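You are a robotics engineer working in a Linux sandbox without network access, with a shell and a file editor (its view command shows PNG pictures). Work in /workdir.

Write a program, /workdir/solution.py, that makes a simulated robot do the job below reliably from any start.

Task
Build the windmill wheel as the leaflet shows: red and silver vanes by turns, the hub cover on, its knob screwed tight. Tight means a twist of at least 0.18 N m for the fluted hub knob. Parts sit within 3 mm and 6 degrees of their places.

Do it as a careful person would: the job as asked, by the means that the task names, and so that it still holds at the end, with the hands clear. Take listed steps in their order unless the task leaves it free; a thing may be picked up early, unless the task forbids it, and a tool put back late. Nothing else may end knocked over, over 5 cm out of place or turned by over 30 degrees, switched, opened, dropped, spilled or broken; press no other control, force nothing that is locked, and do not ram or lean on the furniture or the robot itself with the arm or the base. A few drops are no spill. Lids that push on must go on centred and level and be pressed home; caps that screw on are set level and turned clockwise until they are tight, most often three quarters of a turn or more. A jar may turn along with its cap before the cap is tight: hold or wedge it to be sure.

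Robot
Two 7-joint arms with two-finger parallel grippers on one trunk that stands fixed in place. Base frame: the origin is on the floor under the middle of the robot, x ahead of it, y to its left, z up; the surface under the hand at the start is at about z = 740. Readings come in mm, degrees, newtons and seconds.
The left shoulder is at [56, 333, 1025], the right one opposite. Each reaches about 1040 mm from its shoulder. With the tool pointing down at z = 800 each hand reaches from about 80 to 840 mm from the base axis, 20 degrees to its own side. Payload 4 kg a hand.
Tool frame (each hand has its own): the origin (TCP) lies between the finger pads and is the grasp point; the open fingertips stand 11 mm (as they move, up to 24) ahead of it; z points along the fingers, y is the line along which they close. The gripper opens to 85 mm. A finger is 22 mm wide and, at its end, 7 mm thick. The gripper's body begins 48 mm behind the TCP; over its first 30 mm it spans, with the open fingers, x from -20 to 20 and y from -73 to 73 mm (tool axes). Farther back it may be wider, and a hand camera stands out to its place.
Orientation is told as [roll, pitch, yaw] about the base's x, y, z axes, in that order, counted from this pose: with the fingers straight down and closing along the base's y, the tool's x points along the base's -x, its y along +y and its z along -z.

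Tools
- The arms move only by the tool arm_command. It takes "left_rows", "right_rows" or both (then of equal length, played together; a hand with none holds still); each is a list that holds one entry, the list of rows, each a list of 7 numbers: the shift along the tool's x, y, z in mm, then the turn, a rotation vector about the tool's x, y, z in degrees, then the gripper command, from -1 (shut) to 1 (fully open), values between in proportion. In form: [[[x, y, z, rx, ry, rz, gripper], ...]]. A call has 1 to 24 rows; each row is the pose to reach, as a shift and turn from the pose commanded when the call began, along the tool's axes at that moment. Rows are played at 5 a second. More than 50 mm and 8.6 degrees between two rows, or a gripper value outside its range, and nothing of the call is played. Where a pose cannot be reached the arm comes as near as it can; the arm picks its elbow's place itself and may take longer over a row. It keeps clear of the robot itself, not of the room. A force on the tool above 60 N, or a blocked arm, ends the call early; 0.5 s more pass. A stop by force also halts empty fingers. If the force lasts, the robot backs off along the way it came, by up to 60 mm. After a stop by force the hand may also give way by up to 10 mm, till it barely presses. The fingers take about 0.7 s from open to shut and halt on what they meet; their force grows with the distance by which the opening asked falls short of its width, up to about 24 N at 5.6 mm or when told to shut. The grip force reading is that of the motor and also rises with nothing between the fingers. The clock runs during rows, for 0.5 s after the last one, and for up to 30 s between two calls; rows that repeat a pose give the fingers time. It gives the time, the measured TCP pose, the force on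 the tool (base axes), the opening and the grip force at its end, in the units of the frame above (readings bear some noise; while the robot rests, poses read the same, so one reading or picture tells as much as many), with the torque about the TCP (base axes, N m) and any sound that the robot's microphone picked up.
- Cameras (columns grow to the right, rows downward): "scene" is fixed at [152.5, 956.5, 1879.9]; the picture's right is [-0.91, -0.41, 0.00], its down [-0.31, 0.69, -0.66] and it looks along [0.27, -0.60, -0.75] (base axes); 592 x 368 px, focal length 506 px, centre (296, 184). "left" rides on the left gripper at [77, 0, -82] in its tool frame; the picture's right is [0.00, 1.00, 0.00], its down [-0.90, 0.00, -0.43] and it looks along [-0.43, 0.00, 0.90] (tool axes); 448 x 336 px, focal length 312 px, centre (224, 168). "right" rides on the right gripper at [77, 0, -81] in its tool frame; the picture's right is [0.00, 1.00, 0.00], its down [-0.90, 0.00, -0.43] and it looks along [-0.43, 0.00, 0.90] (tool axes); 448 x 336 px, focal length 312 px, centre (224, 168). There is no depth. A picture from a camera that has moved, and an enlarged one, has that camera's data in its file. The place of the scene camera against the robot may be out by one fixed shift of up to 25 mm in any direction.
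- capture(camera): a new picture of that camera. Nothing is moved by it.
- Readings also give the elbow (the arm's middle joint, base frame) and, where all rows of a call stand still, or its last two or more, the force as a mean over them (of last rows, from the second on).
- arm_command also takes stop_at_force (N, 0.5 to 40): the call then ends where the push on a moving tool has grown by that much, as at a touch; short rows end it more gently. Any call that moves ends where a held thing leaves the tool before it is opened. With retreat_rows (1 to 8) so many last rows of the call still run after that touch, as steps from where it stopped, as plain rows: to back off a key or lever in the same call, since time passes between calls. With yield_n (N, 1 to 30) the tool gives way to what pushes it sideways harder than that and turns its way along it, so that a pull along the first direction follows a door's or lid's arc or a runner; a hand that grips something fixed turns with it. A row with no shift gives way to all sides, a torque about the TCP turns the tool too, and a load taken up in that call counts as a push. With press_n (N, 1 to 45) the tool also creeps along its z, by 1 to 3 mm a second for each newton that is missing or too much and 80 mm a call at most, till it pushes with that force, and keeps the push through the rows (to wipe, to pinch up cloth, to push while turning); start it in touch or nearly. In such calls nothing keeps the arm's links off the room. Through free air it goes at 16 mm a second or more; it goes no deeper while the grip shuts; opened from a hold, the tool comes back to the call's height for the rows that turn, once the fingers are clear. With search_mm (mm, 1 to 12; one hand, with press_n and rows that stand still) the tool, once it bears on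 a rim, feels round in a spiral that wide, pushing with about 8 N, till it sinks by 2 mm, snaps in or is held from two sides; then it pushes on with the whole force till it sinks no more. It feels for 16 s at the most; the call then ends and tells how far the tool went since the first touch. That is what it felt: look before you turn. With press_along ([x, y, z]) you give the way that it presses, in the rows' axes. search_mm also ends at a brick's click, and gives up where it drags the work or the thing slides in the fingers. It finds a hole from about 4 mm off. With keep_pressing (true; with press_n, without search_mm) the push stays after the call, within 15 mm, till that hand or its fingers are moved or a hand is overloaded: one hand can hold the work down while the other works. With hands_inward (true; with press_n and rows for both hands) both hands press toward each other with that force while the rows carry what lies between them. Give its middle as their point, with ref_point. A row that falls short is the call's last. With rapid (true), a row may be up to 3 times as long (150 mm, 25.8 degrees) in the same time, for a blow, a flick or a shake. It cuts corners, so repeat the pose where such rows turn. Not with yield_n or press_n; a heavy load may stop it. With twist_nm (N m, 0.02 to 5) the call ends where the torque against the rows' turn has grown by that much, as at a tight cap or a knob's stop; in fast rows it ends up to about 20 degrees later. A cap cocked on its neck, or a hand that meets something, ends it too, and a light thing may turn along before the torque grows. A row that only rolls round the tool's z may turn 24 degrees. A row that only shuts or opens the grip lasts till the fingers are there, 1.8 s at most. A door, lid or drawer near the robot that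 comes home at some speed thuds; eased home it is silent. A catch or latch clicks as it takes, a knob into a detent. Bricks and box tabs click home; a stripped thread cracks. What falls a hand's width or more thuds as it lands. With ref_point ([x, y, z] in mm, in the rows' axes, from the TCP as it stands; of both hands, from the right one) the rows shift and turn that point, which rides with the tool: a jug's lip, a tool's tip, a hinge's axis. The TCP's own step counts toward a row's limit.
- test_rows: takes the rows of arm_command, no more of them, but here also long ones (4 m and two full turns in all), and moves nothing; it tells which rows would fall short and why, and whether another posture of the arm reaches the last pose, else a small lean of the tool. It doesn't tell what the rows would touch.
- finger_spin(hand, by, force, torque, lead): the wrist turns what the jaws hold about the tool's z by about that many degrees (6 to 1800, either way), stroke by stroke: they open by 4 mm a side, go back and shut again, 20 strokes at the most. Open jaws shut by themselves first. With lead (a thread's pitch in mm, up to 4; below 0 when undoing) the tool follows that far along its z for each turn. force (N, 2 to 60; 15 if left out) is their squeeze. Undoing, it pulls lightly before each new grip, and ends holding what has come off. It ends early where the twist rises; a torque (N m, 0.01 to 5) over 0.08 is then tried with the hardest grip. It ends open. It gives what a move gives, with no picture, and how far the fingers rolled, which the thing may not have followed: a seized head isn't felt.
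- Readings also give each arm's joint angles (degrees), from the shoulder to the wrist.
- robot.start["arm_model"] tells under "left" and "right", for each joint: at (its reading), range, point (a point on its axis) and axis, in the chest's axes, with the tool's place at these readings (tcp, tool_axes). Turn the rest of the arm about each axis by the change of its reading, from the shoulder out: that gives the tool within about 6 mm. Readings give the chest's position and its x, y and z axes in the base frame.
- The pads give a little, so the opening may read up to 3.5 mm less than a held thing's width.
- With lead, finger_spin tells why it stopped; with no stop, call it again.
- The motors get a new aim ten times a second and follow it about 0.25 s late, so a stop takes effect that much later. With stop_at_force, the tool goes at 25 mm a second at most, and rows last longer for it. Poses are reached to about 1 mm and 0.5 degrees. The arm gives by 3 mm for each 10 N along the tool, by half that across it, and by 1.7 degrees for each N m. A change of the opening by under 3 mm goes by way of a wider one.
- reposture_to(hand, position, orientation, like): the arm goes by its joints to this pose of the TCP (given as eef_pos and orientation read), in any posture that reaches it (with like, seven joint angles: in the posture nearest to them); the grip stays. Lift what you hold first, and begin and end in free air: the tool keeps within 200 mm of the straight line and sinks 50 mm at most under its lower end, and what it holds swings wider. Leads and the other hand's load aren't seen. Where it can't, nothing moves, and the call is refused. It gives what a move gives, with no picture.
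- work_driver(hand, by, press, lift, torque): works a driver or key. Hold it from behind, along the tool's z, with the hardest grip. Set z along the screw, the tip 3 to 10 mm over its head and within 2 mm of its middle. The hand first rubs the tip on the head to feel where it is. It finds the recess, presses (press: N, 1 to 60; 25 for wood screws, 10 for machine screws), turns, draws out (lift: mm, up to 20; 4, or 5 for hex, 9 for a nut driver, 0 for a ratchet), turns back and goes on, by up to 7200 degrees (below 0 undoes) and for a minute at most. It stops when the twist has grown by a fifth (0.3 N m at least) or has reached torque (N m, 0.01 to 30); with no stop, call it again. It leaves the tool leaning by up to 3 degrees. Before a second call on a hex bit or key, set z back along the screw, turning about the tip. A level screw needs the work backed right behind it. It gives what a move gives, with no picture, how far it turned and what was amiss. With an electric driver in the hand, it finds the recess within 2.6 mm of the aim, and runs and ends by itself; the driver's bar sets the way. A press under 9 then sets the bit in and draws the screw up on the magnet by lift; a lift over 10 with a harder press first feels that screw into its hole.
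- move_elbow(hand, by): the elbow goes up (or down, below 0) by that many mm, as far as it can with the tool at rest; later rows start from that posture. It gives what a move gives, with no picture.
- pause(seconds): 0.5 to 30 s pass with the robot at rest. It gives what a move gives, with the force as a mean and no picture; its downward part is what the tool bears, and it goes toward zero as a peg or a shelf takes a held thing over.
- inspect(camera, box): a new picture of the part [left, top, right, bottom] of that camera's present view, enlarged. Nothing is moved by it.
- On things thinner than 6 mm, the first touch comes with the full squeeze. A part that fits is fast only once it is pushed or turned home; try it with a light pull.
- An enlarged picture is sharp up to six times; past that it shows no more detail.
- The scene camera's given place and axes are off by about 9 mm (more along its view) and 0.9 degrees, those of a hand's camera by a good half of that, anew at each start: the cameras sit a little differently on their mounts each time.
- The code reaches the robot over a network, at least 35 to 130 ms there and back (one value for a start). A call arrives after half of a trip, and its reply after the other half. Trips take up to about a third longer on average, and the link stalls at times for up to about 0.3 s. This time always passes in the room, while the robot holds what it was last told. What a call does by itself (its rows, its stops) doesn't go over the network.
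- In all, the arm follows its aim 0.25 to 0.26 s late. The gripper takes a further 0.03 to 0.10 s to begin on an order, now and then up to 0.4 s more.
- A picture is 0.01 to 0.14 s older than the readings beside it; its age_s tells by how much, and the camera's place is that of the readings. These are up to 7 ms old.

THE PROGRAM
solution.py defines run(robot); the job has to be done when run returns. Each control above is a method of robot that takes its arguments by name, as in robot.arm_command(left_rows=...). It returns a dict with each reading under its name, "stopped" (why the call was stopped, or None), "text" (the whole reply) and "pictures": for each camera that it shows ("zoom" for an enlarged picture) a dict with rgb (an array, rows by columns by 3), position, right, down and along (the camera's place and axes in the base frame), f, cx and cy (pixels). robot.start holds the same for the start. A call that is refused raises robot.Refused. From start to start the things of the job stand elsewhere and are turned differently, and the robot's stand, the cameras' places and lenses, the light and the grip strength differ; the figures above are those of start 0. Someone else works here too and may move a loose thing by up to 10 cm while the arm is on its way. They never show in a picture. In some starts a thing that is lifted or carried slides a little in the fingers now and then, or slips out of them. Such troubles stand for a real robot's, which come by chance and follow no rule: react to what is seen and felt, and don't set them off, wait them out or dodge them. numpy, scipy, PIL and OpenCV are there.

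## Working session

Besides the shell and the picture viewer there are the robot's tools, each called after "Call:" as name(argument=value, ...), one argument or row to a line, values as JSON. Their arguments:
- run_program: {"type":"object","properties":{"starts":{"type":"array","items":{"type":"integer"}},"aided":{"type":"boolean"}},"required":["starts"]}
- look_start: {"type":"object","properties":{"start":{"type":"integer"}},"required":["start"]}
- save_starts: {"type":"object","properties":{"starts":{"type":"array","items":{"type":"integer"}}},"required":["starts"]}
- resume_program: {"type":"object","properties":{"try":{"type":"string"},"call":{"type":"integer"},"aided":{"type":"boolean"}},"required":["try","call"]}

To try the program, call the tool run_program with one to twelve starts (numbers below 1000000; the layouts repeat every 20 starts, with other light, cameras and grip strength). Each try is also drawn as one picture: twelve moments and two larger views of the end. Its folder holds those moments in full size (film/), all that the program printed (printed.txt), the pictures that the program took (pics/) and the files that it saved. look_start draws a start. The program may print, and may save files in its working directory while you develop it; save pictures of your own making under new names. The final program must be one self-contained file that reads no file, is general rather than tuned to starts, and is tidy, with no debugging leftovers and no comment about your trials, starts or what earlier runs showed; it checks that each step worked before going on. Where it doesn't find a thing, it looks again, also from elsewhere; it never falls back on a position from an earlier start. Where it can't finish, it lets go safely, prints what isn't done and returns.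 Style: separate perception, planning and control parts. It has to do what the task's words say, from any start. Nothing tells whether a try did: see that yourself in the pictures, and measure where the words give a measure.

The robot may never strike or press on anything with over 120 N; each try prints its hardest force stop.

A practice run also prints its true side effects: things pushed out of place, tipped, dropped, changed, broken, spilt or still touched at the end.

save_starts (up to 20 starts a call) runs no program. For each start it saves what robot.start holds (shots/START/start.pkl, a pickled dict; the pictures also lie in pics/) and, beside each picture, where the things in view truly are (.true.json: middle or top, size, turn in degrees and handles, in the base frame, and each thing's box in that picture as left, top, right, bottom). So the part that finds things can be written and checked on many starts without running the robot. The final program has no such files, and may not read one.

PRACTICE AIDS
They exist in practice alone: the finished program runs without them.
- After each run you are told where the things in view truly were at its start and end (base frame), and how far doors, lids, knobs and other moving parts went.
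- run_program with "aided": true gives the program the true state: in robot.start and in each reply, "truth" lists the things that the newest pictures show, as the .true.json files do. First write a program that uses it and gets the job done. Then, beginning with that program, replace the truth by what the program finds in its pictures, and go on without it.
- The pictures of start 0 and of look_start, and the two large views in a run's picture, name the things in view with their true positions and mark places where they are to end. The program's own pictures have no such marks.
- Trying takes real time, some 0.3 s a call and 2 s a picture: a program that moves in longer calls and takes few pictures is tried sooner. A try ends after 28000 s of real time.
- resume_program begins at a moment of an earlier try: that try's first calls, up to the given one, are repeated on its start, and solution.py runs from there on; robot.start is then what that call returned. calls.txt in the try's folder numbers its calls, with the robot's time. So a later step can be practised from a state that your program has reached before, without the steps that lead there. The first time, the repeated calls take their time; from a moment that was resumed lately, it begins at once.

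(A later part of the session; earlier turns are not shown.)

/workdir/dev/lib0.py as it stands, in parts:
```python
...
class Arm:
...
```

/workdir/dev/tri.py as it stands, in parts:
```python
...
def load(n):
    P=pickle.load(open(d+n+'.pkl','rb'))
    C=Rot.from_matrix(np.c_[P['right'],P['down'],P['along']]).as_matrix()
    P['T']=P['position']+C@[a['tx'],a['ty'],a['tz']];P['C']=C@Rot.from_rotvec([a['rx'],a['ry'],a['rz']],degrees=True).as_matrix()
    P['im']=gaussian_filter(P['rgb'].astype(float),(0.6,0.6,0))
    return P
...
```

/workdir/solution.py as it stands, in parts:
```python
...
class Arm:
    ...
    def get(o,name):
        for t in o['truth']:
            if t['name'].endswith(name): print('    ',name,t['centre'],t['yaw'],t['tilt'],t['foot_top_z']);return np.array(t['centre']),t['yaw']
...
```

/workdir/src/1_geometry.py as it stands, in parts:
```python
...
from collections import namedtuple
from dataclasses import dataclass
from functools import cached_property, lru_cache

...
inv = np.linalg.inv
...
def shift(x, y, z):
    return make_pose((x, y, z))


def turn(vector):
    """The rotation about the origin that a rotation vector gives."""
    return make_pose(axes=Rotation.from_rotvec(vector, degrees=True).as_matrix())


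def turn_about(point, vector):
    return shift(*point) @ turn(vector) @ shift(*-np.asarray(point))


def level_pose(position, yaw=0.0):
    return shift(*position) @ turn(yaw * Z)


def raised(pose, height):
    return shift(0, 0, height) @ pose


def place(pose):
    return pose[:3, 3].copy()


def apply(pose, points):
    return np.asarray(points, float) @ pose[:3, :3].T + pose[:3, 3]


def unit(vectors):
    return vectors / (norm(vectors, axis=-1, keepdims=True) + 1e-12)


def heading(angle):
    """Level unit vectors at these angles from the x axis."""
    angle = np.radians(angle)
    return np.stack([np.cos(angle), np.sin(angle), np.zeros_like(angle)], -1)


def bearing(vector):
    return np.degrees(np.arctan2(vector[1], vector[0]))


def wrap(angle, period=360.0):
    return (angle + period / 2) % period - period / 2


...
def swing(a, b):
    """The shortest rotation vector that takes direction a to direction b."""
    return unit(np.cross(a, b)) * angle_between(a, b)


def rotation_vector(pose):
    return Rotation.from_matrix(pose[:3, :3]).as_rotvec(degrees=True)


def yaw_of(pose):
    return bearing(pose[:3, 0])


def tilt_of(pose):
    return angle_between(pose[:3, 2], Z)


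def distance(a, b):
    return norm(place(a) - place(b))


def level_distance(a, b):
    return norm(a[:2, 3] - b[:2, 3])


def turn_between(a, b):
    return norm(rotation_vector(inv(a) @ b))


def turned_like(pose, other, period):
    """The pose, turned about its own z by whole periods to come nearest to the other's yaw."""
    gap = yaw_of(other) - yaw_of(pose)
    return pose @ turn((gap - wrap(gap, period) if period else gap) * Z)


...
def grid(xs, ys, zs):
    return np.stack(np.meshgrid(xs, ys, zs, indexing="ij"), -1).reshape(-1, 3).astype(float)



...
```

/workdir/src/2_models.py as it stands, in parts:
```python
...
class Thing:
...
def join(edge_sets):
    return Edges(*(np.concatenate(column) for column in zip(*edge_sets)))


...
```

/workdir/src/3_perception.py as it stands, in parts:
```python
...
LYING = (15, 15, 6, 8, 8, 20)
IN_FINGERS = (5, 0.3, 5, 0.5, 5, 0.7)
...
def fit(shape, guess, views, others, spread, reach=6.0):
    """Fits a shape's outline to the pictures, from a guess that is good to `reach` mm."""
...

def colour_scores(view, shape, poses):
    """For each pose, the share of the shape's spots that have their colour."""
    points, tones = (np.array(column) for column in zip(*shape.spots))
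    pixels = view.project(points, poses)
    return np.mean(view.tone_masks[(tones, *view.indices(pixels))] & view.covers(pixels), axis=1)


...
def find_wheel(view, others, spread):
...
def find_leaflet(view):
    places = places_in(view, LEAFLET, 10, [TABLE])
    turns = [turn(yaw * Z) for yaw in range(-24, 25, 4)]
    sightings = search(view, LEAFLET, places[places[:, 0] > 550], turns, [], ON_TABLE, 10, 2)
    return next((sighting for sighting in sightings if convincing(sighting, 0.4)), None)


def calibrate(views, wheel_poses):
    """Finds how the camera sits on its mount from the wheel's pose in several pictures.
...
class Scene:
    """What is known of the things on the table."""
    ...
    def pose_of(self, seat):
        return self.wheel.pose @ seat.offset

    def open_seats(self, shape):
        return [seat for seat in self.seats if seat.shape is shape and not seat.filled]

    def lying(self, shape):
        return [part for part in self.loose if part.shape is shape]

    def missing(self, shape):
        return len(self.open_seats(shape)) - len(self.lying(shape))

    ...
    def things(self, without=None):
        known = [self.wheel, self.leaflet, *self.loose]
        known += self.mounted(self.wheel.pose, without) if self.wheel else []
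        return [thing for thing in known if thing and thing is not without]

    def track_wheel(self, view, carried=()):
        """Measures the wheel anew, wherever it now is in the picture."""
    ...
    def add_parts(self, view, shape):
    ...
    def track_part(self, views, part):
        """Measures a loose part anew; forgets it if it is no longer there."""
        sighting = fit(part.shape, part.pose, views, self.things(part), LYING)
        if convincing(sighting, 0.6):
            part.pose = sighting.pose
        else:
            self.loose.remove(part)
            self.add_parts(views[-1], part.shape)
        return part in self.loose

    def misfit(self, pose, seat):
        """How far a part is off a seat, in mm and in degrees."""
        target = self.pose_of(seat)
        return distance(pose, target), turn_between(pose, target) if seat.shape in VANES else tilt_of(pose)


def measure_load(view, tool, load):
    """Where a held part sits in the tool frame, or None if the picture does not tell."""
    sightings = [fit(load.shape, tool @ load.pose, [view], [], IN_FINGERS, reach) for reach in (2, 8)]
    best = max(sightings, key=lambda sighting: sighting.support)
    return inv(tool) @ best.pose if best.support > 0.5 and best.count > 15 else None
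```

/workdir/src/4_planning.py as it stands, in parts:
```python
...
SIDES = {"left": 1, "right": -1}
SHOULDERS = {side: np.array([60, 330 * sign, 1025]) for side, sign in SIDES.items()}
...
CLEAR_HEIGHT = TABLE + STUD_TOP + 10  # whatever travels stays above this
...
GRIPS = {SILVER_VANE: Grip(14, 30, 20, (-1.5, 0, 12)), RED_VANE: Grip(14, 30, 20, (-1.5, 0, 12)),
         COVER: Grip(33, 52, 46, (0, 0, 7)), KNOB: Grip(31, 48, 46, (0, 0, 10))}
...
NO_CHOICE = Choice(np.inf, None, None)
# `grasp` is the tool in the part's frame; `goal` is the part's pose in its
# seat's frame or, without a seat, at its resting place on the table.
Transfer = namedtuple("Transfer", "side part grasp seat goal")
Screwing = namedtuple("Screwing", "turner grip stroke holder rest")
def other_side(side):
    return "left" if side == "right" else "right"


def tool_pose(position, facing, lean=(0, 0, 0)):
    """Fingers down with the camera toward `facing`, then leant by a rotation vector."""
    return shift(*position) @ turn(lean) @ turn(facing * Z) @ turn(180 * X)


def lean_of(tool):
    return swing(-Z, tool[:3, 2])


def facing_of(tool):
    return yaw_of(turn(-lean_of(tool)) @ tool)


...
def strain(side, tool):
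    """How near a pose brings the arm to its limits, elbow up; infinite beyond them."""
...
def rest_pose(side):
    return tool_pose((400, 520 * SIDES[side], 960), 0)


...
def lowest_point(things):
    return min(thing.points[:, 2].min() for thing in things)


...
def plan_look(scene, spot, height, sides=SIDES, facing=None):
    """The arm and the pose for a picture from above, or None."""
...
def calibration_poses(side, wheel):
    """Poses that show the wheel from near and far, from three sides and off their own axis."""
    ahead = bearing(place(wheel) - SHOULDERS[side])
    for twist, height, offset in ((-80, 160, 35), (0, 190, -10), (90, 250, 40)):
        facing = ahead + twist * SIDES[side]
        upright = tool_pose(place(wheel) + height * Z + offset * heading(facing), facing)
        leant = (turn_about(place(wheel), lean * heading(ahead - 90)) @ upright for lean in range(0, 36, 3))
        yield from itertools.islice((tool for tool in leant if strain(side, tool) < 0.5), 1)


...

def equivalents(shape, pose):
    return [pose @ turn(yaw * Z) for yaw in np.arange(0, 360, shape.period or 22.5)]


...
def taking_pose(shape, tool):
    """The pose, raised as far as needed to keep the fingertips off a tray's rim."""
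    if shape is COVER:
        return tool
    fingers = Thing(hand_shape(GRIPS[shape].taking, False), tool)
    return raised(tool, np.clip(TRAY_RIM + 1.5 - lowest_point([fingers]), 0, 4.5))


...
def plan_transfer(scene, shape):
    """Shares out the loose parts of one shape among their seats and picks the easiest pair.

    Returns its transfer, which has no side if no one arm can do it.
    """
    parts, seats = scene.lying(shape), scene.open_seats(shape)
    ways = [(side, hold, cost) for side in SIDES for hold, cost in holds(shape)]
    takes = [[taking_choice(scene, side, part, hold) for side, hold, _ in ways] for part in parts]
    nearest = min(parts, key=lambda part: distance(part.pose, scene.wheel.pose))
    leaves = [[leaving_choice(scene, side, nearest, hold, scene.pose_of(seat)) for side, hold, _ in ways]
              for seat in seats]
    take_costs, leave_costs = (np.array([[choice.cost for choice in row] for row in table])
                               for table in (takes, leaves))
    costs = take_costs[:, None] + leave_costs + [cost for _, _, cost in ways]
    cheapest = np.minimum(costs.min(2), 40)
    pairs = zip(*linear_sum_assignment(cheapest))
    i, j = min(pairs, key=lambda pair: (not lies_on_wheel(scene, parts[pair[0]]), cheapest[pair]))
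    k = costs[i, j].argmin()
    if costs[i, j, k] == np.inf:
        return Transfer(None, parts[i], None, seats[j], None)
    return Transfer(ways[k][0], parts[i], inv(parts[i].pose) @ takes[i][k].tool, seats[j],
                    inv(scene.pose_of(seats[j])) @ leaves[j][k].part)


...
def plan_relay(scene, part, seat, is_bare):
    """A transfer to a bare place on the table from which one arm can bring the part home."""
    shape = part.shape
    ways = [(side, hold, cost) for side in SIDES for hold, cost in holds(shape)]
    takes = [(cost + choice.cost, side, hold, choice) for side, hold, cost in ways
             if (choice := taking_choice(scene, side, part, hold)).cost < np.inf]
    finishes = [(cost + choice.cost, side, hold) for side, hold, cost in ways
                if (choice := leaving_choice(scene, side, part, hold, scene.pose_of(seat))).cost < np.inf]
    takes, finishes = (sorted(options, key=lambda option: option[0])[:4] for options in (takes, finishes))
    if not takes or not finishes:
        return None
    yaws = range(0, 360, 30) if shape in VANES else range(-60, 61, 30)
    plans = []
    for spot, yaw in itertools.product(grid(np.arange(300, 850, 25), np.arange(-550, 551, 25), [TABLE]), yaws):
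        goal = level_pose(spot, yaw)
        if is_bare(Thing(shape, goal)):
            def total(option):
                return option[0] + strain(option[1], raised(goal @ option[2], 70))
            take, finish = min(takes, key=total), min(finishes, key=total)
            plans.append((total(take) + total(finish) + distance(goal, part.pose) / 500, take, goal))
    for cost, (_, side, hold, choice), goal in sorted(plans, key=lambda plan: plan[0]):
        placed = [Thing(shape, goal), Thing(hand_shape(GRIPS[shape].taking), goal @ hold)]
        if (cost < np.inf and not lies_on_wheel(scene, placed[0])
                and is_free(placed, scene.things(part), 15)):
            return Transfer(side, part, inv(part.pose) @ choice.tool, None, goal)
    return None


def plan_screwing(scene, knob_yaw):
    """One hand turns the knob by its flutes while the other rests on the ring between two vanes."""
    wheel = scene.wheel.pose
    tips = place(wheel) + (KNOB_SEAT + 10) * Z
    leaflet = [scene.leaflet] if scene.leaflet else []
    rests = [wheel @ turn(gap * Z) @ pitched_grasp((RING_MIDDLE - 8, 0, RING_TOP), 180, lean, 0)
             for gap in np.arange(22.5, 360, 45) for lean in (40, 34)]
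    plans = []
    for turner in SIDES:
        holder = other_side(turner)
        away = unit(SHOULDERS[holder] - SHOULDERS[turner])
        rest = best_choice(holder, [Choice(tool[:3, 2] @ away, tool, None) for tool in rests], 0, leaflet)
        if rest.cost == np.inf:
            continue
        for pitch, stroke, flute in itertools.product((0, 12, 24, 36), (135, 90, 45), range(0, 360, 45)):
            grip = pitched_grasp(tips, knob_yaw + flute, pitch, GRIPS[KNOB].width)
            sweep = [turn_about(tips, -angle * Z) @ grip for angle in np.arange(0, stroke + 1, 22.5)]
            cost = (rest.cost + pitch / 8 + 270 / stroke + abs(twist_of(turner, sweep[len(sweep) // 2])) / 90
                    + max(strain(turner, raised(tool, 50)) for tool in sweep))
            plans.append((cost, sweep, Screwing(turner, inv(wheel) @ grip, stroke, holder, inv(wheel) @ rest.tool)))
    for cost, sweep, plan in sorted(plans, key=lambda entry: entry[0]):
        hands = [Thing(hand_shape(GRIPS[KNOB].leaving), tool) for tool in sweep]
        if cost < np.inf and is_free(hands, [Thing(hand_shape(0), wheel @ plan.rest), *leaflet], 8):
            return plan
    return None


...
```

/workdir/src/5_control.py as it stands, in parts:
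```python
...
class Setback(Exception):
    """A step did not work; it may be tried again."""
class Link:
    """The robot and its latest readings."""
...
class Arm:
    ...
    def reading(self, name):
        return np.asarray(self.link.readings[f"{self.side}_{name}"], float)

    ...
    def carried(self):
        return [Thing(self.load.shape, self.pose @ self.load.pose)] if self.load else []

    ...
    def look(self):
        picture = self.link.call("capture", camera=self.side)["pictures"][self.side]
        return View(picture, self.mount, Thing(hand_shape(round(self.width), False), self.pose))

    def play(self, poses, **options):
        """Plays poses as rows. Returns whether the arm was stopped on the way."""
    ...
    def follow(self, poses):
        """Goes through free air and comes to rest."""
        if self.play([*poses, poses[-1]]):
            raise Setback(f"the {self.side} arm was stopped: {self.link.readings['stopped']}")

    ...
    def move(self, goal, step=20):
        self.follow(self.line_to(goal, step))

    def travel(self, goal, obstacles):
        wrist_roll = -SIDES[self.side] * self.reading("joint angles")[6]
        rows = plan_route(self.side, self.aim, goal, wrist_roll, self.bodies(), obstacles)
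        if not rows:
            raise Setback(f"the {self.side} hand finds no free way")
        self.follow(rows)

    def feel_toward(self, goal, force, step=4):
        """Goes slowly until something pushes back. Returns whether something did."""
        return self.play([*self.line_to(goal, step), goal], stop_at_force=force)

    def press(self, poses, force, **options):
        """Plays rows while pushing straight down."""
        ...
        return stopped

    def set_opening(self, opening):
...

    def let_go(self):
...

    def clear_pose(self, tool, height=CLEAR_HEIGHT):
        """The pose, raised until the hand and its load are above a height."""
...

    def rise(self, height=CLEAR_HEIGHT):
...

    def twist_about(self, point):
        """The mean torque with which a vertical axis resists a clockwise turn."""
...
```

```bash
cd /workdir && python - <<'EOF'
p='/workdir/src/4_planning.py';s=open(p).read()
s=s.replace("for lean in (40, 34)]","for lean in (48, 44)]")
s=s.replace("for tool in rests], 0, leaflet)","for tool in rests], 0,\n                           scene.things(scene.wheel))")
open(p,'w').write(s)
EOF
cat > src/6_job.py <<'EOF'

# =============================================================================
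# The job
# =============================================================================

TRIES = 8  # setbacks that one step may have
SURVEY_HEIGHT = 450
TIGHT = 0.3  # well over the 0.18 N m asked, as the torque readings are noisy
PARTS = (*VANES, COVER, KNOB)


class Job:
    def __init__(self, robot):
        link = Link(robot)
        self.arms = {side: Arm(link, side) for side in SIDES}
        self.scene = Scene()
        self.hint = None  # where a part was last known before it went missing

    def steps(self):
        """The leaflet's steps in their order, between getting ready and the last check."""
        return [("finding the wheel frame", self.find_frame),
                *((f"setting up the {side} camera", partial(self.set_up_camera, side)) for side in SIDES),
                ("finding the parts", self.survey),
                ("the silver vanes", partial(self.mount_all, SILVER_VANE)),
                ("the red vanes", partial(self.mount_all, RED_VANE)),
                ("the hub cover", partial(self.mount_all, COVER)),
                ("the knob, screwed tight", self.screw_on_knob),
                ("the last check", self.check_wheel)]

    def attempt(self, step):
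        for _ in range(TRIES):
            try:
                step()
                return True
            except Setback as setback:
                print("Setback:", setback)
                self.free_hands()
        return False

    # ---- moving about

    def send(self, side, goal):
        """Sends one arm to a pose, with the other one out of its way."""
        self.park(other_side(side))
        arm = self.arms[side]
        arm.rise()
        arm.travel(goal, self.scene.things())
        return arm

    def park(self, side):
        arm = self.arms[side]
        if distance(arm.pose, rest_pose(side)) > 10:
            arm.rise()
            arm.travel(rest_pose(side), self.scene.things())

    def free_hands(self):
        """Sets down what is still held and lifts both hands clear."""
        for arm in self.arms.values():
            with suppress(Setback):
                if arm.load:
                    self.set_down(arm, self.origin)
            with suppress(Setback):
                if arm.load:
                    arm.feel_toward(raised(arm.aim, TABLE - lowest_point(arm.carried())), 3)
                    arm.let_go()
                elif arm.opening < arm.width - 3:
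                    arm.set_opening(arm.width + 8)
                arm.rise()

    def withdraw(self):
        for side in SIDES:
            with suppress(Setback):
                self.park(side)

    # ---- looking

    def overhead_views(self, spots, height=SURVEY_HEIGHT, **wishes):
        for spot in spots:
            if plan := plan_look(self.scene, spot, height, **wishes):
                self.arms[plan[0]].rise()
                self.arms[plan[0]].opening = 85
                yield self.send(*plan).look()

    def find_frame(self):
        spots = [(600, 0), (600, 200), (600, -200), (450, 0), (700, 0)]
        for view in self.overhead_views(spots):
            if sighting := find_wheel(view, [], UNCALIBRATED):
                yaw = wrap(yaw_of(sighting.pose), WHEEL.period)
                self.scene.wheel = Thing(WHEEL, level_pose((*sighting.pose[:2, 3], TABLE), yaw))
                break
        else:
            raise Setback("the wheel frame is not to be seen")
        spots = place(self.scene.wheel.pose) + grid([130], [0, 120, -120], [0])
        for view in itertools.chain([view], self.overhead_views(spots)):
            if sighting := find_leaflet(view):
                self.scene.leaflet = Thing(LEAFLET, sighting.pose)
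                break

    def set_up_camera(self, side):
        arm, wheel = self.arms[side], self.scene.wheel
        views, poses, mount = [], [], np.eye(4)
        overhead = self.overhead_views([place(wheel.pose) - 40 * X], sides=[side])
        near = (self.send(side, tool).look() for tool in calibration_poses(side, wheel))
        for view in itertools.chain(overhead, near):
            view.pose = view.reported @ mount
            if sighting := find_wheel(view, [], UNCALIBRATED):
                views.append(view)
                poses.append(turned_like(sighting.pose, wheel.pose, WHEEL.period))
                mount, wheel.pose, error = calibrate(views, poses)
        if len(views) < 3 or error > 0.5:
            raise Setback(f"the {side} camera's pictures of the wheel frame do not agree")
        arm.mount = mount

    def survey(self):
        spots = place(self.scene.wheel.pose) + grid([0], [-330, 0, 260, 470], [0])
        for view in self.overhead_views(spots):
            self.scene.track_wheel(view)
            for shape in PARTS:
                self.scene.add_parts(view, shape)

    def look_for(self, shape):
        """Looks for a missing part: first where it was lost, then all over the table."""
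        centre = place(self.scene.wheel.pose)
        near = [] if self.hint is None else [self.hint]
        views = itertools.chain(
            self.overhead_views(near, 330), self.overhead_views(near, facing=0),
            self.overhead_views(centre + grid([-70, 110], [-400, -200, 0, 200, 400, 550], [0]), facing=0))
        self.hint = None
        for view in views:
            self.scene.track_wheel(view)
            self.scene.add_parts(view, shape)
            if self.scene.missing(shape) <= 0:
                return
        if not self.scene.lying(shape):
            raise Setback(f"a {shape.name} is not to be found")

    def follow_wheel(self, arm, view):
        """Measures the wheel in a picture, or else in pictures from higher up."""
        if self.scene.track_wheel(view, arm.carried()):
            return
        side = other_side(arm.side) if arm.load else arm.side
        spots = place(self.scene.wheel.pose) + grid([-20], [0, 120, -120], [0])
        if not any(self.scene.track_wheel(view) for view in self.overhead_views(spots, sides=[side])):
            raise Setback("the wheel frame is not to be seen")

    # ---- taking and placing

    def mount_all(self, shape):
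        while self.scene.open_seats(shape):
            if self.scene.missing(shape) > 0:
                self.look_for(shape)
            transfer = plan_transfer(self.scene, shape)
            if not transfer.side:
                raise Setback(f"a {shape.name} is out of reach")
            arm = self.arms[transfer.side]
            self.take(arm, transfer)
            self.insert(arm, transfer.seat, transfer.goal)
            self.check_seat(arm, transfer.seat)

    def take(self, arm, transfer):
        part, grip = transfer.part, GRIPS[transfer.part.shape]
        planned, self.hint = part.pose, place(part.pose)
        arm.opening = grip.taking + 14
        view = self.send(arm.side, arm.clear_pose(planned @ transfer.grasp)).look()
        if (not self.scene.track_part([view], part) or distance(part.pose, planned) > 15
                or (part.shape in VANES and turn_between(part.pose, planned) > 10)):
            raise Setback(f"the {part.shape.name} no longer lies where it was seen")

        arm.opening = grip.taking
        tool = taking_pose(part.shape, part.pose @ transfer.grasp)
        arm.move(raised(tool, 30))
        if arm.feel_toward(tool, 5) and distance(arm.pose, tool) > 3:
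            raise Setback(f"the fingers met something above the {part.shape.name}")
        arm.set_opening(0)
        if abs(arm.width - grip.width) > 3:
            raise Setback(f"the fingers shut to {arm.width:.0f} mm at the {part.shape.name}")

        self.scene.loose.remove(part)
        self.origin = part.pose
        arm.load = Thing(part.shape, settled_in_fingers(part.shape, inv(arm.pose) @ part.pose))
        arm.rise()

    def insert(self, arm, seat, goal):
        """Brings the held part over its seat, measures both, and feels the part home."""
        def home():
            return self.scene.pose_of(seat) @ goal @ inv(arm.load.pose)

        def way_left():
            return arm.pose[2, 3] - home()[2, 3]

        for _ in range(4):
            view = self.send(arm.side, arm.clear_pose(home())).look()
            measured = measure_load(view, arm.pose, arm.load)
            if measured is None:
                raise Setback(f"the {seat.shape.name} cannot be made out in the fingers")
            arm.load.pose = measured
            self.follow_wheel(arm, view)
            if strain(arm.side, raised(home(), 40)) == np.inf:
                break
            if level_distance(arm.pose, home()) > 15:
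                continue
            arm.move(raised(home(), max(way_left(), seat.entry + 6)))
            if not arm.feel_toward(raised(home(), seat.entry + 5), 5, step=5):
                arm.feel_toward(raised(home(), -4), 6)
            if 2 < way_left() < seat.entry + 3:
                arm.press([arm.aim] * 10, 10, search_mm=3)
            if way_left() < 2:
                arm.let_go()
                seat.filled = True
                arm.rise(CLEAR_HEIGHT + 20)
                return
        raise Setback(f"the {seat.shape.name} does not go home")

    def check_seat(self, arm, seat):
        view = arm.look()
        self.follow_wheel(arm, view)
        sighting = fit(seat.shape, self.scene.pose_of(seat), [view], self.scene.things(seat), LYING)
        print("   seat", seat.shape.name, sighting.support, sighting.count, self.scene.misfit(sighting.pose, seat))

    # ---- the knob

    def screw_on_knob(self):
        self.mount_all(KNOB)
        scene, seat = self.scene, self.scene.seats[-1]
        plan = plan_screwing(scene, 0)
        if not plan:
            raise Setback("the hands cannot both reach the wheel")
        turner, holder = self.arms[plan.turner], self.arms[plan.holder]
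        turner.opening = GRIPS[KNOB].taking + 14
        view = self.send(plan.turner, raised(scene.wheel.pose @ plan.grip, 50)).look()
        self.follow_wheel(turner, view)
        knob = max((fit(KNOB, scene.pose_of(seat) @ turn(yaw * Z), [view], [], LYING) for yaw in (0, 15, 30)),
                   key=lambda sighting: sighting.support)
        axis = place(scene.wheel.pose)
        grip = scene.wheel.pose @ plan.grip
        grip = turn_about(axis, wrap(yaw_of(knob.pose), 45) * Z) @ grip

        rest = scene.wheel.pose @ plan.rest
        holder.opening = 0
        holder.travel(raised(rest, 40) @ shift(0, 0, -70), scene.things())
        holder.move(raised(rest, 30))
        holder.feel_toward(raised(rest, -5), 4)
        if abs(holder.pose[2, 3] - rest[2, 3]) > 4:
            raise Setback("the fingers did not come down on the ring")
        holder.press([holder.aim] * 5, 15, keep_pressing=True)

        turner.opening = GRIPS[KNOB].leaving
        turner.move(raised(grip, 40))
        turner.feel_toward(grip, 5)
        self.tighten(turner, grip, axis, plan.stroke)
        turner.set_opening(GRIPS[KNOB].leaving)
        turner.rise(CLEAR_HEIGHT + 20)
        holder.move(raised(rest, 30), 8)
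        holder.move(raised(rest, 40) @ shift(0, 0, -70))
        self.park(plan.holder)

    def tighten(self, arm, grip, axis, stroke):
        """Turns the knob clockwise, stroke by stroke, until it resists with the twist asked."""
        def arc(start, end, step):
            angles = np.linspace(start, end, int(np.ceil(abs(end - start) / step)) + 1)[1:]
            return [turn_about(axis, -angle * Z) @ grip for angle in angles]

        def angle_now():
            return wrap(facing_of(grip) - facing_of(arm.pose))

        free_run = 360 * (THREAD_START - KNOB_SEAT) / THREAD_PITCH
        for turned in np.arange(0, 1.6 * free_run, stroke):
            arm.set_opening(0)
            if abs(arm.width - GRIPS[KNOB].width) > 3:
                raise Setback(f"the fingers shut to {arm.width:.0f} mm at the knob")
            step = 7.5 if turned < 0.8 * free_run else 4
            if arm.press(arc(0, stroke, step), 4, twist_nm=0.2):
                for pose in arc(angle_now(), stroke + 5, 4):
                    twist = arm.twist_about(axis)
                    print("   twist", turned, angle_now(), twist)
                    if twist >= TIGHT:
                        return
                    arm.play([pose])
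            arm.set_opening(GRIPS[KNOB].leaving)
            arm.follow(arc(angle_now(), 0, 7.5))
        raise Setback("the knob does not tighten")

    def check_wheel(self):
        for view in self.overhead_views([place(self.scene.wheel.pose)], 330):
            self.scene.track_wheel(view)


def run(robot):
    job = Job(robot)
    steps = job.steps()
    while steps and job.attempt(steps[0][1]):
        steps.pop(0)
    job.withdraw()
    if steps:
        print("Not done:", "; ".join(name for name, _ in steps))
    else:
        print("The windmill wheel is built and its knob is tight.")
EOF
python - <<'EOF'
p='/workdir/src/4_planning.py';s=open(p).read()
s=s.replace('''    ahead = bearing(place(wheel) - SHOULDERS[side])
    for twist, height, offset in ((-80, 160, 35), (0, 190, -10), (90, 250, 40)):
        facing = ahead + twist * SIDES[side]
        upright = tool_pose(place(wheel) + height * Z + offset * heading(facing), facing)
        leant = (turn_about(place(wheel), lean * heading(ahead - 90)) @ upright for lean in range(0, 36, 3))
''','''    for twist, height, offset in ((-80, 150, 35), (0, 190, -10), (90, 250, 40)):
        centre = place(wheel.pose)
        ahead = bearing(centre - SHOULDERS[side])
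        facing = ahead + twist * SIDES[side]
        upright = tool_pose(centre + height * Z + offset * heading(facing), facing)
        leant = (turn_about(centre, lean * heading(ahead - 90)) @ upright for lean in range(0, 36, 3))
''')
s=s.replace('''def equivalents(''','''def settled_in_fingers(shape, pose):
    """A part's pose in the tool frame once the pads have squared and centred it."""
    tips = apply(pose, GRIPS[shape].tips)
    across = unit(np.cross(pose[:3, 2], X)) if shape not in VANES else pose[:3, 1]
    squared = turn_about(tips, swing(across, np.sign(across[1]) * Y)) @ pose
    return shift(0, -tips[1], 0) @ squared


def equivalents(''')
open(p,'w').write(s)
p='/workdir/src/1_geometry.py';s=open(p).read()
s=s.replace("from dataclasses","from contextlib import suppress\nfrom dataclasses").replace("lru_cache","lru_cache, partial")
open(p,'w').write(s)
EOF
python dev/t2.py | cut -d'|' -f5
```

```text
Traceback (most recent call last):
  File "/workdir/dev/t2.py", line 15, in <module>
    o.append('cal%d%d'%tuple(len(list(calibration_poses(a,sc.wheel.pose))) for a in SIDES))
                       ~~~~~^^^^^^^^^^^^^^^^^^^^^^^^^^^^^^^^^^^^^^^^^^^^^^^^^^^^^^^^^^^^^^
  File "/workdir/dev/t2.py", line 15, in <genexpr>
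    o.append('cal%d%d'%tuple(len(list(calibration_poses(a,sc.wheel.pose))) for a in SIDES))
                                 ~~~~^^^^^^^^^^^^^^^^^^^^^^^^^^^^^^^^^^^^
  File "/workdir/src/4_planning.py", line 100, in calibration_poses
    centre = place(wheel.pose)
                   ^^^^^^^^^^
AttributeError: 'numpy.ndarray' object has no attribute 'pose'
```

```bash
cd /workdir && python - <<'EOF'
p='/workdir/src/4_planning.py';s=open(p).read()
s=s.replace('''"side part grasp seat goal")''','''"side part start grasp seat goal")''')
s=s.replace('''# `grasp` is the tool in the part's frame; `goal` is the part's pose in its
# seat's frame or, without a seat, at its resting place on the table.''','''# `grasp` is the tool as seen from `start`, the part's pose where it lies; `goal` is
# its pose in its seat's frame or, without a seat, at a resting place on the table.''')
s=s.replace('''        return Transfer(None, parts[i], None, seats[j], None)
    return Transfer(ways[k][0], parts[i], inv(parts[i].pose) @ takes[i][k].tool, seats[j],
''','''        return Transfer(None, parts[i], None, None, seats[j], None)
    take = takes[i][k]
    return Transfer(ways[k][0], parts[i], take.part, inv(take.part) @ take.tool, seats[j],
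''')
s=s.replace("Transfer(side, part, inv(part.pose) @ choice.tool, None, goal)","Transfer(side, part, choice.part, inv(choice.part) @ choice.tool, None, goal)")
open(p,'w').write(s)
p='/workdir/src/6_job.py';s=open(p).read()
s=s.replace("        planned, self.hint = part.pose, place(part.pose)\n","        planned = part.pose = transfer.start\n        self.hint = place(planned)\n")
s=s.replace('''        knob = max((fit(KNOB, scene.pose_of(seat) @ turn(yaw * Z), [view], [], LYING) for yaw in (0, 15, 30)),
                   key=lambda sighting: sighting.support)
''','''        knob = best_fit(KNOB, scene.pose_of(seat), [view], [], LYING)
''')
open(p,'w').write(s)
p='/workdir/src/3_perception.py';s=open(p).read()
s=s.replace('''def colour_scores(''','''def best_fit(shape, guess, views, others, spread):
    """The best of a narrow fit and a wide one; the knob's flutes may stand at any angle."""
    yaws = (0, 15, -15) if shape is KNOB else (0,)
    return max((fit(shape, guess @ turn(yaw * Z), views, others, spread, reach)
                for yaw in yaws for reach in (2.5, 8)), key=lambda sighting: sighting.support)


def colour_scores(''')
s=s.replace("sighting = fit(part.shape, part.pose, views, self.things(part), LYING)","sighting = best_fit(part.shape, part.pose, views, self.things(part), LYING)")
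s=s.replace('''    sightings = [fit(load.shape, tool @ load.pose, [view], [], IN_FINGERS, reach) for reach in (2, 8)]
    best = max(sightings, key=lambda sighting: sighting.support)
''','''    best = best_fit(load.shape, tool @ load.pose, [view], [], IN_FINGERS)
''')
open(p,'w').write(s)
EOF
sed -i 's/calibration_poses(a,sc.wheel.pose)/calibration_poses(a,sc.wheel)/' dev/t2.py
python dev/t2.py | cut -d'|' -f5
cat > dev/hook.py <<'EOF'


# ---------------- development hook (not part of the final file) ----------------
import pickle, sys, traceback, time as _time
np.set_printoptions(precision=2, suppress=True, linewidth=200, legacy="1.25")
_S = dict(n=0, calls=0, job=None, truth=None)
_NAMES = {'windmill wheel frame': WHEEL, 'red windmill vane': RED_VANE, 'silver windmill vane': SILVER_VANE,
          'windmill hub cover': COVER, 'fluted hub knob': KNOB, 'windmill leaflet': LEAFLET}
_CENTRE = {WHEEL: (0, 0, 31.4), RED_VANE: (43.9, 0, 12.2), SILVER_VANE: (43.9, 0, 12.2), COVER: (0, 0, 10),
           KNOB: (0, 0, 12), LEAFLET: (96, 0, 132.5)}
def _txt(p): return f'{place(p).round(1)} yaw {yaw_of(p):.1f} tilt {tilt_of(p):.1f}'
def _vs(shape, pose):
    c = apply(pose, _CENTRE[shape])
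    ts = [t for t in _S['truth'] or [] if _NAMES.get(t['name']) is shape]
    if not ts: return f'{shape.name} {_txt(pose)}'
    t = min(ts, key=lambda t: norm(c - t['centre']))
    dy = wrap(yaw_of(pose) - t['yaw'] - 90 * (shape is LEAFLET), shape.period) if shape.period else 0
    return f"{shape.name} {_txt(pose)} ERR {(c - t['centre']).round(1)} dyaw {dy:.1f} true tilt {t['tilt']}"
def _wrap(owner, name, after):
    old = owner[name] if isinstance(owner, dict) else getattr(owner, name)
    def new(*a, **k):
        r = old(*a, **k); after(r, *a, **k); return r
    owner.__setitem__(name, new) if isinstance(owner, dict) else setattr(owner, name, new)
def _state():
    j = _S['job']; sc = j.scene
    return dict(wheel=sc.wheel and sc.wheel.pose, leaflet=sc.leaflet and sc.leaflet.pose,
                loose=[(p.shape.name, p.pose) for p in sc.loose], filled=[s.filled for s in sc.seats],
                offsets=[s.offset for s in sc.seats], table=sc.table_points,
                mounts={s: a.mount for s, a in j.arms.items()}, openings={s: a.opening for s, a in j.arms.items()},
                loads={s: a.load and (a.load.shape.name, a.load.pose) for s, a in j.arms.items()})
def _call(r, link, control, **k):
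    _S['calls'] += 1
    if 'truth' in r: _S['truth'] = r['truth']
    f = sys._getframe(2); names = []
    while f and f.f_code.co_name not in ('attempt', 'run'):
        if f.f_code.co_name not in ('new', 'play', 'look', '<genexpr>', 'follow'): names.append(f.f_code.co_name)
        f = f.f_back
    where = '<'.join(names[:3]); R = link.readings
    if control == 'capture':
        side = k['camera']; a = _S['job'].arms[side]
        p = dict(r['pictures'][side]); p['png'] = cv2.imencode('.png', np.asarray(p.pop('rgb'), np.uint8))[1].tobytes()
        pickle.dump(dict(pic=p, side=side, tool=a.pose, width=a.width, truth=r.get('truth'), where=where, call=_S['calls'], **_state()),
                    open(f"v{_S['n']:03d}.pkl", 'wb'))
        print(f"[{_S['calls']}] view {_S['n']} {side} {where}"); _S['n'] += 1
    elif control == 'arm_command':
        side = 'left' if 'left_rows' in k else 'right'; a = _S['job'].arms[side]
        extra = [l[:150] for l in r['text'].split('\n') if not l.startswith(('left_', 'right_', 'chest', 'time', 'left joints', 'right joints'))]
        print(f"[{_S['calls']}] {R['time']:.0f}s {side[0]} {where} n{len(k[side + '_rows'][0])} {place(a.pose)} f{facing_of(a.pose):.0f} l{norm(lean_of(a.pose)):.0f} w{a.width} F{a.reading('contact_force').round(1)} q{a.reading('joint angles').round().astype(int)}", *extra)
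_wrap(Link, 'call', _call)
_wrap(Job, '__init__', lambda r, j, robot: _S.update(job=j, n=0, calls=0))
_wrap(Scene, 'track_wheel', lambda r, sc, *a, **k: print('      WHEEL', r, _vs(WHEEL, sc.wheel.pose), _S.get('last')))
_wrap(globals(), 'fit', lambda r, *a, **k: _S.update(last=(round(r.support, 2), r.count)))
_wrap(globals(), 'best_fit', lambda r, *a, **k: print(f'      FIT {sys._getframe(2).f_code.co_name} {r.support:.2f}/{r.count}', _vs(r.shape, r.pose)))
_wrap(Scene, 'sight_parts', lambda r, *a, **k: [print(f'      SEEN {s.support:.2f}/{s.count}', _vs(s.shape, s.pose)) for s in r])
for _n in ('find_leaflet', 'find_wheel'):
    _wrap(globals(), _n, lambda r, *a, _n=_n, **k: print('      ', _n, r and f'{r.support:.2f}/{r.count} ' + _vs(r.shape, r.pose)))
_wrap(globals(), 'calibrate', lambda r, *a, **k: print('      CAL', place(r[0]), rotation_vector(r[0]), round(r[2], 2), _vs(WHEEL, r[1])))
_run = run
def run(robot):
    t0 = _time.process_time()
    try: _run(robot)
    except Exception: traceback.print_exc(file=sys.stdout)
    print('cpu', round(_time.process_time() - t0), 'views', _S['n'])
EOF
cat > dev/build.sh <<'EOF'
#!/bin/bash
cd /workdir
cat src/[1-6]_*.py > solution.py
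if [ -n "$1" ]; then cat dev/hook.py >> solution.py; shift; for f in "$@"; do cat $f >> solution.py; done; fi
python -c "import solution" && wc -l solution.py; rm -rf __pycache__
EOF
chmod +x dev/build.sh; dev/build.sh dev; df -h /workdir | tail -1
```

```text
 right 135 lean 0 tw -23 rest 73 48 0.0 2.3
 right 135 lean 12 tw 66 rest 69 48 0.0 2.6
 right 135 lean 0 tw -24 rest 72 48 0.0 2.4
 right 135 lean 12 tw 85 rest 73 44 0.6 1.8
 right 135 lean 12 tw 69 rest 97 44 0.1 2.3
 right 135 lean 0 tw -19 rest 82 48 0.0 2.1
 right 135 lean 0 tw -22 rest 69 48 0.0 2.5
 left 135 lean 0 tw 84 rest 168 44 0.1 2.3
 right 135 lean 0 tw -23 rest 69 48 0.0 2.7
 right 135 lean 0 tw 74 rest -160 44 0.0 1.9
 right 135 lean 12 tw 76 rest 67 48 0.0 2.6
 right 135 lean 0 tw 79 rest -158 44 0.0 1.5
 right 135 lean 0 tw -11 rest 110 44 0.0 1.5
 right 135 lean 0 tw 79 rest -166 44 0.0 1.8
 right 135 lean 0 tw -21 rest 84 48 0.0 2.6
 right 135 lean 12 tw 66 rest 69 48 0.0 2.4
 right 135 lean 12 tw 70 rest 74 48 0.0 2.5
 right 135 lean 12 tw 77 rest 66 44 0.1 2.2
 left 135 lean 12 tw 87 rest -75 48 0.0 2.3
 left 135 lean 12 tw 89 rest -70 48 0.0 2.5
1540 solution.py
/dev/vda        252G  1.6G   80G   2% /
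```

Call:
run_program(
  starts=[2],
  aided=true,
)

```text
start 2: the program ran to its end; ended at 180 s after 89 calls; force stops 0; side effects: none; picture: runs/009_start2/film.png
truly, at the start (base frame, mm): windmill wheel frame middle [597.0, 33.0, 771.0], turned -176.0 degrees; silver windmill vane middle [455.0, 491.0, 754.0], turned 107.0 degrees; red windmill vane middle [545.0, 255.0, 756.0], turned 4.0 degrees; silver windmill vane middle [539.0, 339.0, 756.0], turned 4.0 degrees; red windmill vane middle [531.0, -212.0, 756.0], turned 1.0 degrees; silver windmill vane middle [562.0, 470.0, 756.0], turned -98.0 degrees; red windmill vane middle [686.0, 348.0, 756.0], turned 4.0 degrees; silver windmill vane middle [525.0, -455.0, 754.0], turned -69.0 degrees; red windmill vane middle [532.0, -296.0, 756.0], turned 1.0 degrees; windmill hub cover middle [681.0, -270.0, 754.0], turned -180.0 degrees; fluted hub knob middle [687.0, 232.0, 756.0], turned 114.0 degrees; windmill vane tray middle [617.0, 344.0, 747.0], turned -86.0 degrees; windmill parts tray middle [611.0, -294.0, 747.0], turned -89.0 degrees
truly, at the end (base frame, mm): windmill wheel frame middle [596.0, 33.0, 771.0], turned -176.0 degrees; silver windmill vane middle [455.0, 491.0, 754.0], turned 107.0 degrees; red windmill vane middle [538.0, 200.0, 756.0], turned -19.0 degrees; silver windmill vane middle [589.0, 122.0, 760.0], turned 95.0 degrees; red windmill vane middle [531.0, -212.0, 756.0], turned 1.0 degrees; silver windmill vane middle [562.0, 469.0, 756.0], turned -97.0 degrees; red windmill vane middle [686.0, 348.0, 756.0], turned 4.0 degrees; silver windmill vane middle [525.0, -455.0, 754.0], turned -69.0 degrees; red windmill vane middle [532.0,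 -296.0, 756.0], turned 1.0 degrees; windmill hub cover middle [681.0, -270.0, 754.0], turned -180.0 degrees; fluted hub knob middle [687.0, 232.0, 756.0], turned 114.0 degrees; windmill vane tray middle [617.0, 344.0, 747.0], turned -86.0 degrees; windmill parts tray middle [611.0, -294.0, 747.0], turned -89.0 degrees
ount_all n9 [523.3 165.2 785.5] f70 l25 w30.2 F[-0.3 -0.1 -0.4] q[ 54  63 -10  58  39  62  -8]
[78] 158s r set_opening<take<mount_all n1 [523.8 164.7 785. ] f70 l25 w13.8 F[ 0.2  0.4 -0.4] q[ 54  63 -10  57  39  62  -8]
[79] 160s r move<rise<take n7 [523.1 164.9 850.5] f70 l25 w13.8 F[ 0.5 -0.5  0.8] q[ 54  58 -10  55  37  68  -4]
[80] 162s r travel<send<insert n6 [592.2  75.6 850.7] f94 l0 w13.8 F[-0.4 -0.5 -0.5] q[ 28  62 -28  44  25  78  46]
[81] view 30 right insert<mount_all
      FIT measure_load 0.72/54 silver vane [591.8  79.6 813.3] yaw 94.1 tilt 0.8 ERR [ 0.6 -0.8 -1.9] dyaw 0.1 true tilt 0
      WHEEL True wheel frame [597.1  32.7 740. ] yaw 4.2 tilt 0.0 ERR [ 0.1 -0.3  0.4] dyaw 0.2 true tilt 0 (0.88, 86)
[82] 163s r move<insert<mount_all n2 [594.8  75.3 850.8] f94 l1 w13.8 F[ 0.3 -0.5 -1.1] q[ 29  63 -28  41  26  80  47]
[83] 166s r feel_toward<insert<mount_all n12 [593.8  75.7 798.6] f94 l1 w13.8 F[0.2 1.2 0.1] q[ 29  66 -27  45  26  74  46]
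[84] 168s r feel_toward<insert<mount_all n6 [594.4  74.9 789.8] f94 l1 w13.8 F[ 0.2 -0.2  0.5] q[ 29  66 -27  46  26  72  45] stopped in row 6 (right hand): the force on the tool changed by as much as was asked; the commanded pose now lies on the row's line, as far along as t
[85] 171s r press<insert<mount_all n10 [593.2  74.7 783.8] f95 l1 w13.8 F[0.1 0.1 0.6] q[ 29  67 -26  47  26  71  46] the right tool went since the first touch: [-1.1, -0.3, -5.7] stopped in row 10 (right hand): it sank and bears again, or is held from two sides; the commanded pose is now the measured one
[86] 172s r set_opening<let_go<insert n1 [593.1  74.6 783.6] f95 l1 w19.7 F[0.3 0.6 0.2] q[ 29  67 -26  47  26  71  46]
[87] 174s r move<rise<insert n8 [593.4  74.8 858.4] f95 l1 w19.7 F[-0.3  0.   0.3] q[ 29  62 -27  42  25  80  47]
[88] view 31 right check_seat<mount_all
      WHEEL True wheel frame [596.8  32.6 740. ] yaw 4.2 tilt 0.0 ERR [ 0.8 -0.4  0.4] dyaw 0.2 true tilt 0 (0.85, 110)
   seat silver vane 0.8619721720759947 69 (1.2495595997391098, 2.482649970166173)
Setback: a silver vane is out of reach
Setback: a silver vane is out of reach
Setback: a silver vane is out of reach
Setback: a silver vane is out of reach
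Setback: a silver vane is out of reach
Setback: a silver vane is out of reach
[89] 180s r travel<park<withdraw n18 [ 399.3 -520.7  959.8] f-0 l0 w19.7 F[-0.8  0.3  0.1] q[-35  17  -6 104   2  60  27]
Not done: the silver vanes; the red vanes; the hub cover; the knob, screwed tight; the last check
cpu 36 views 32
```

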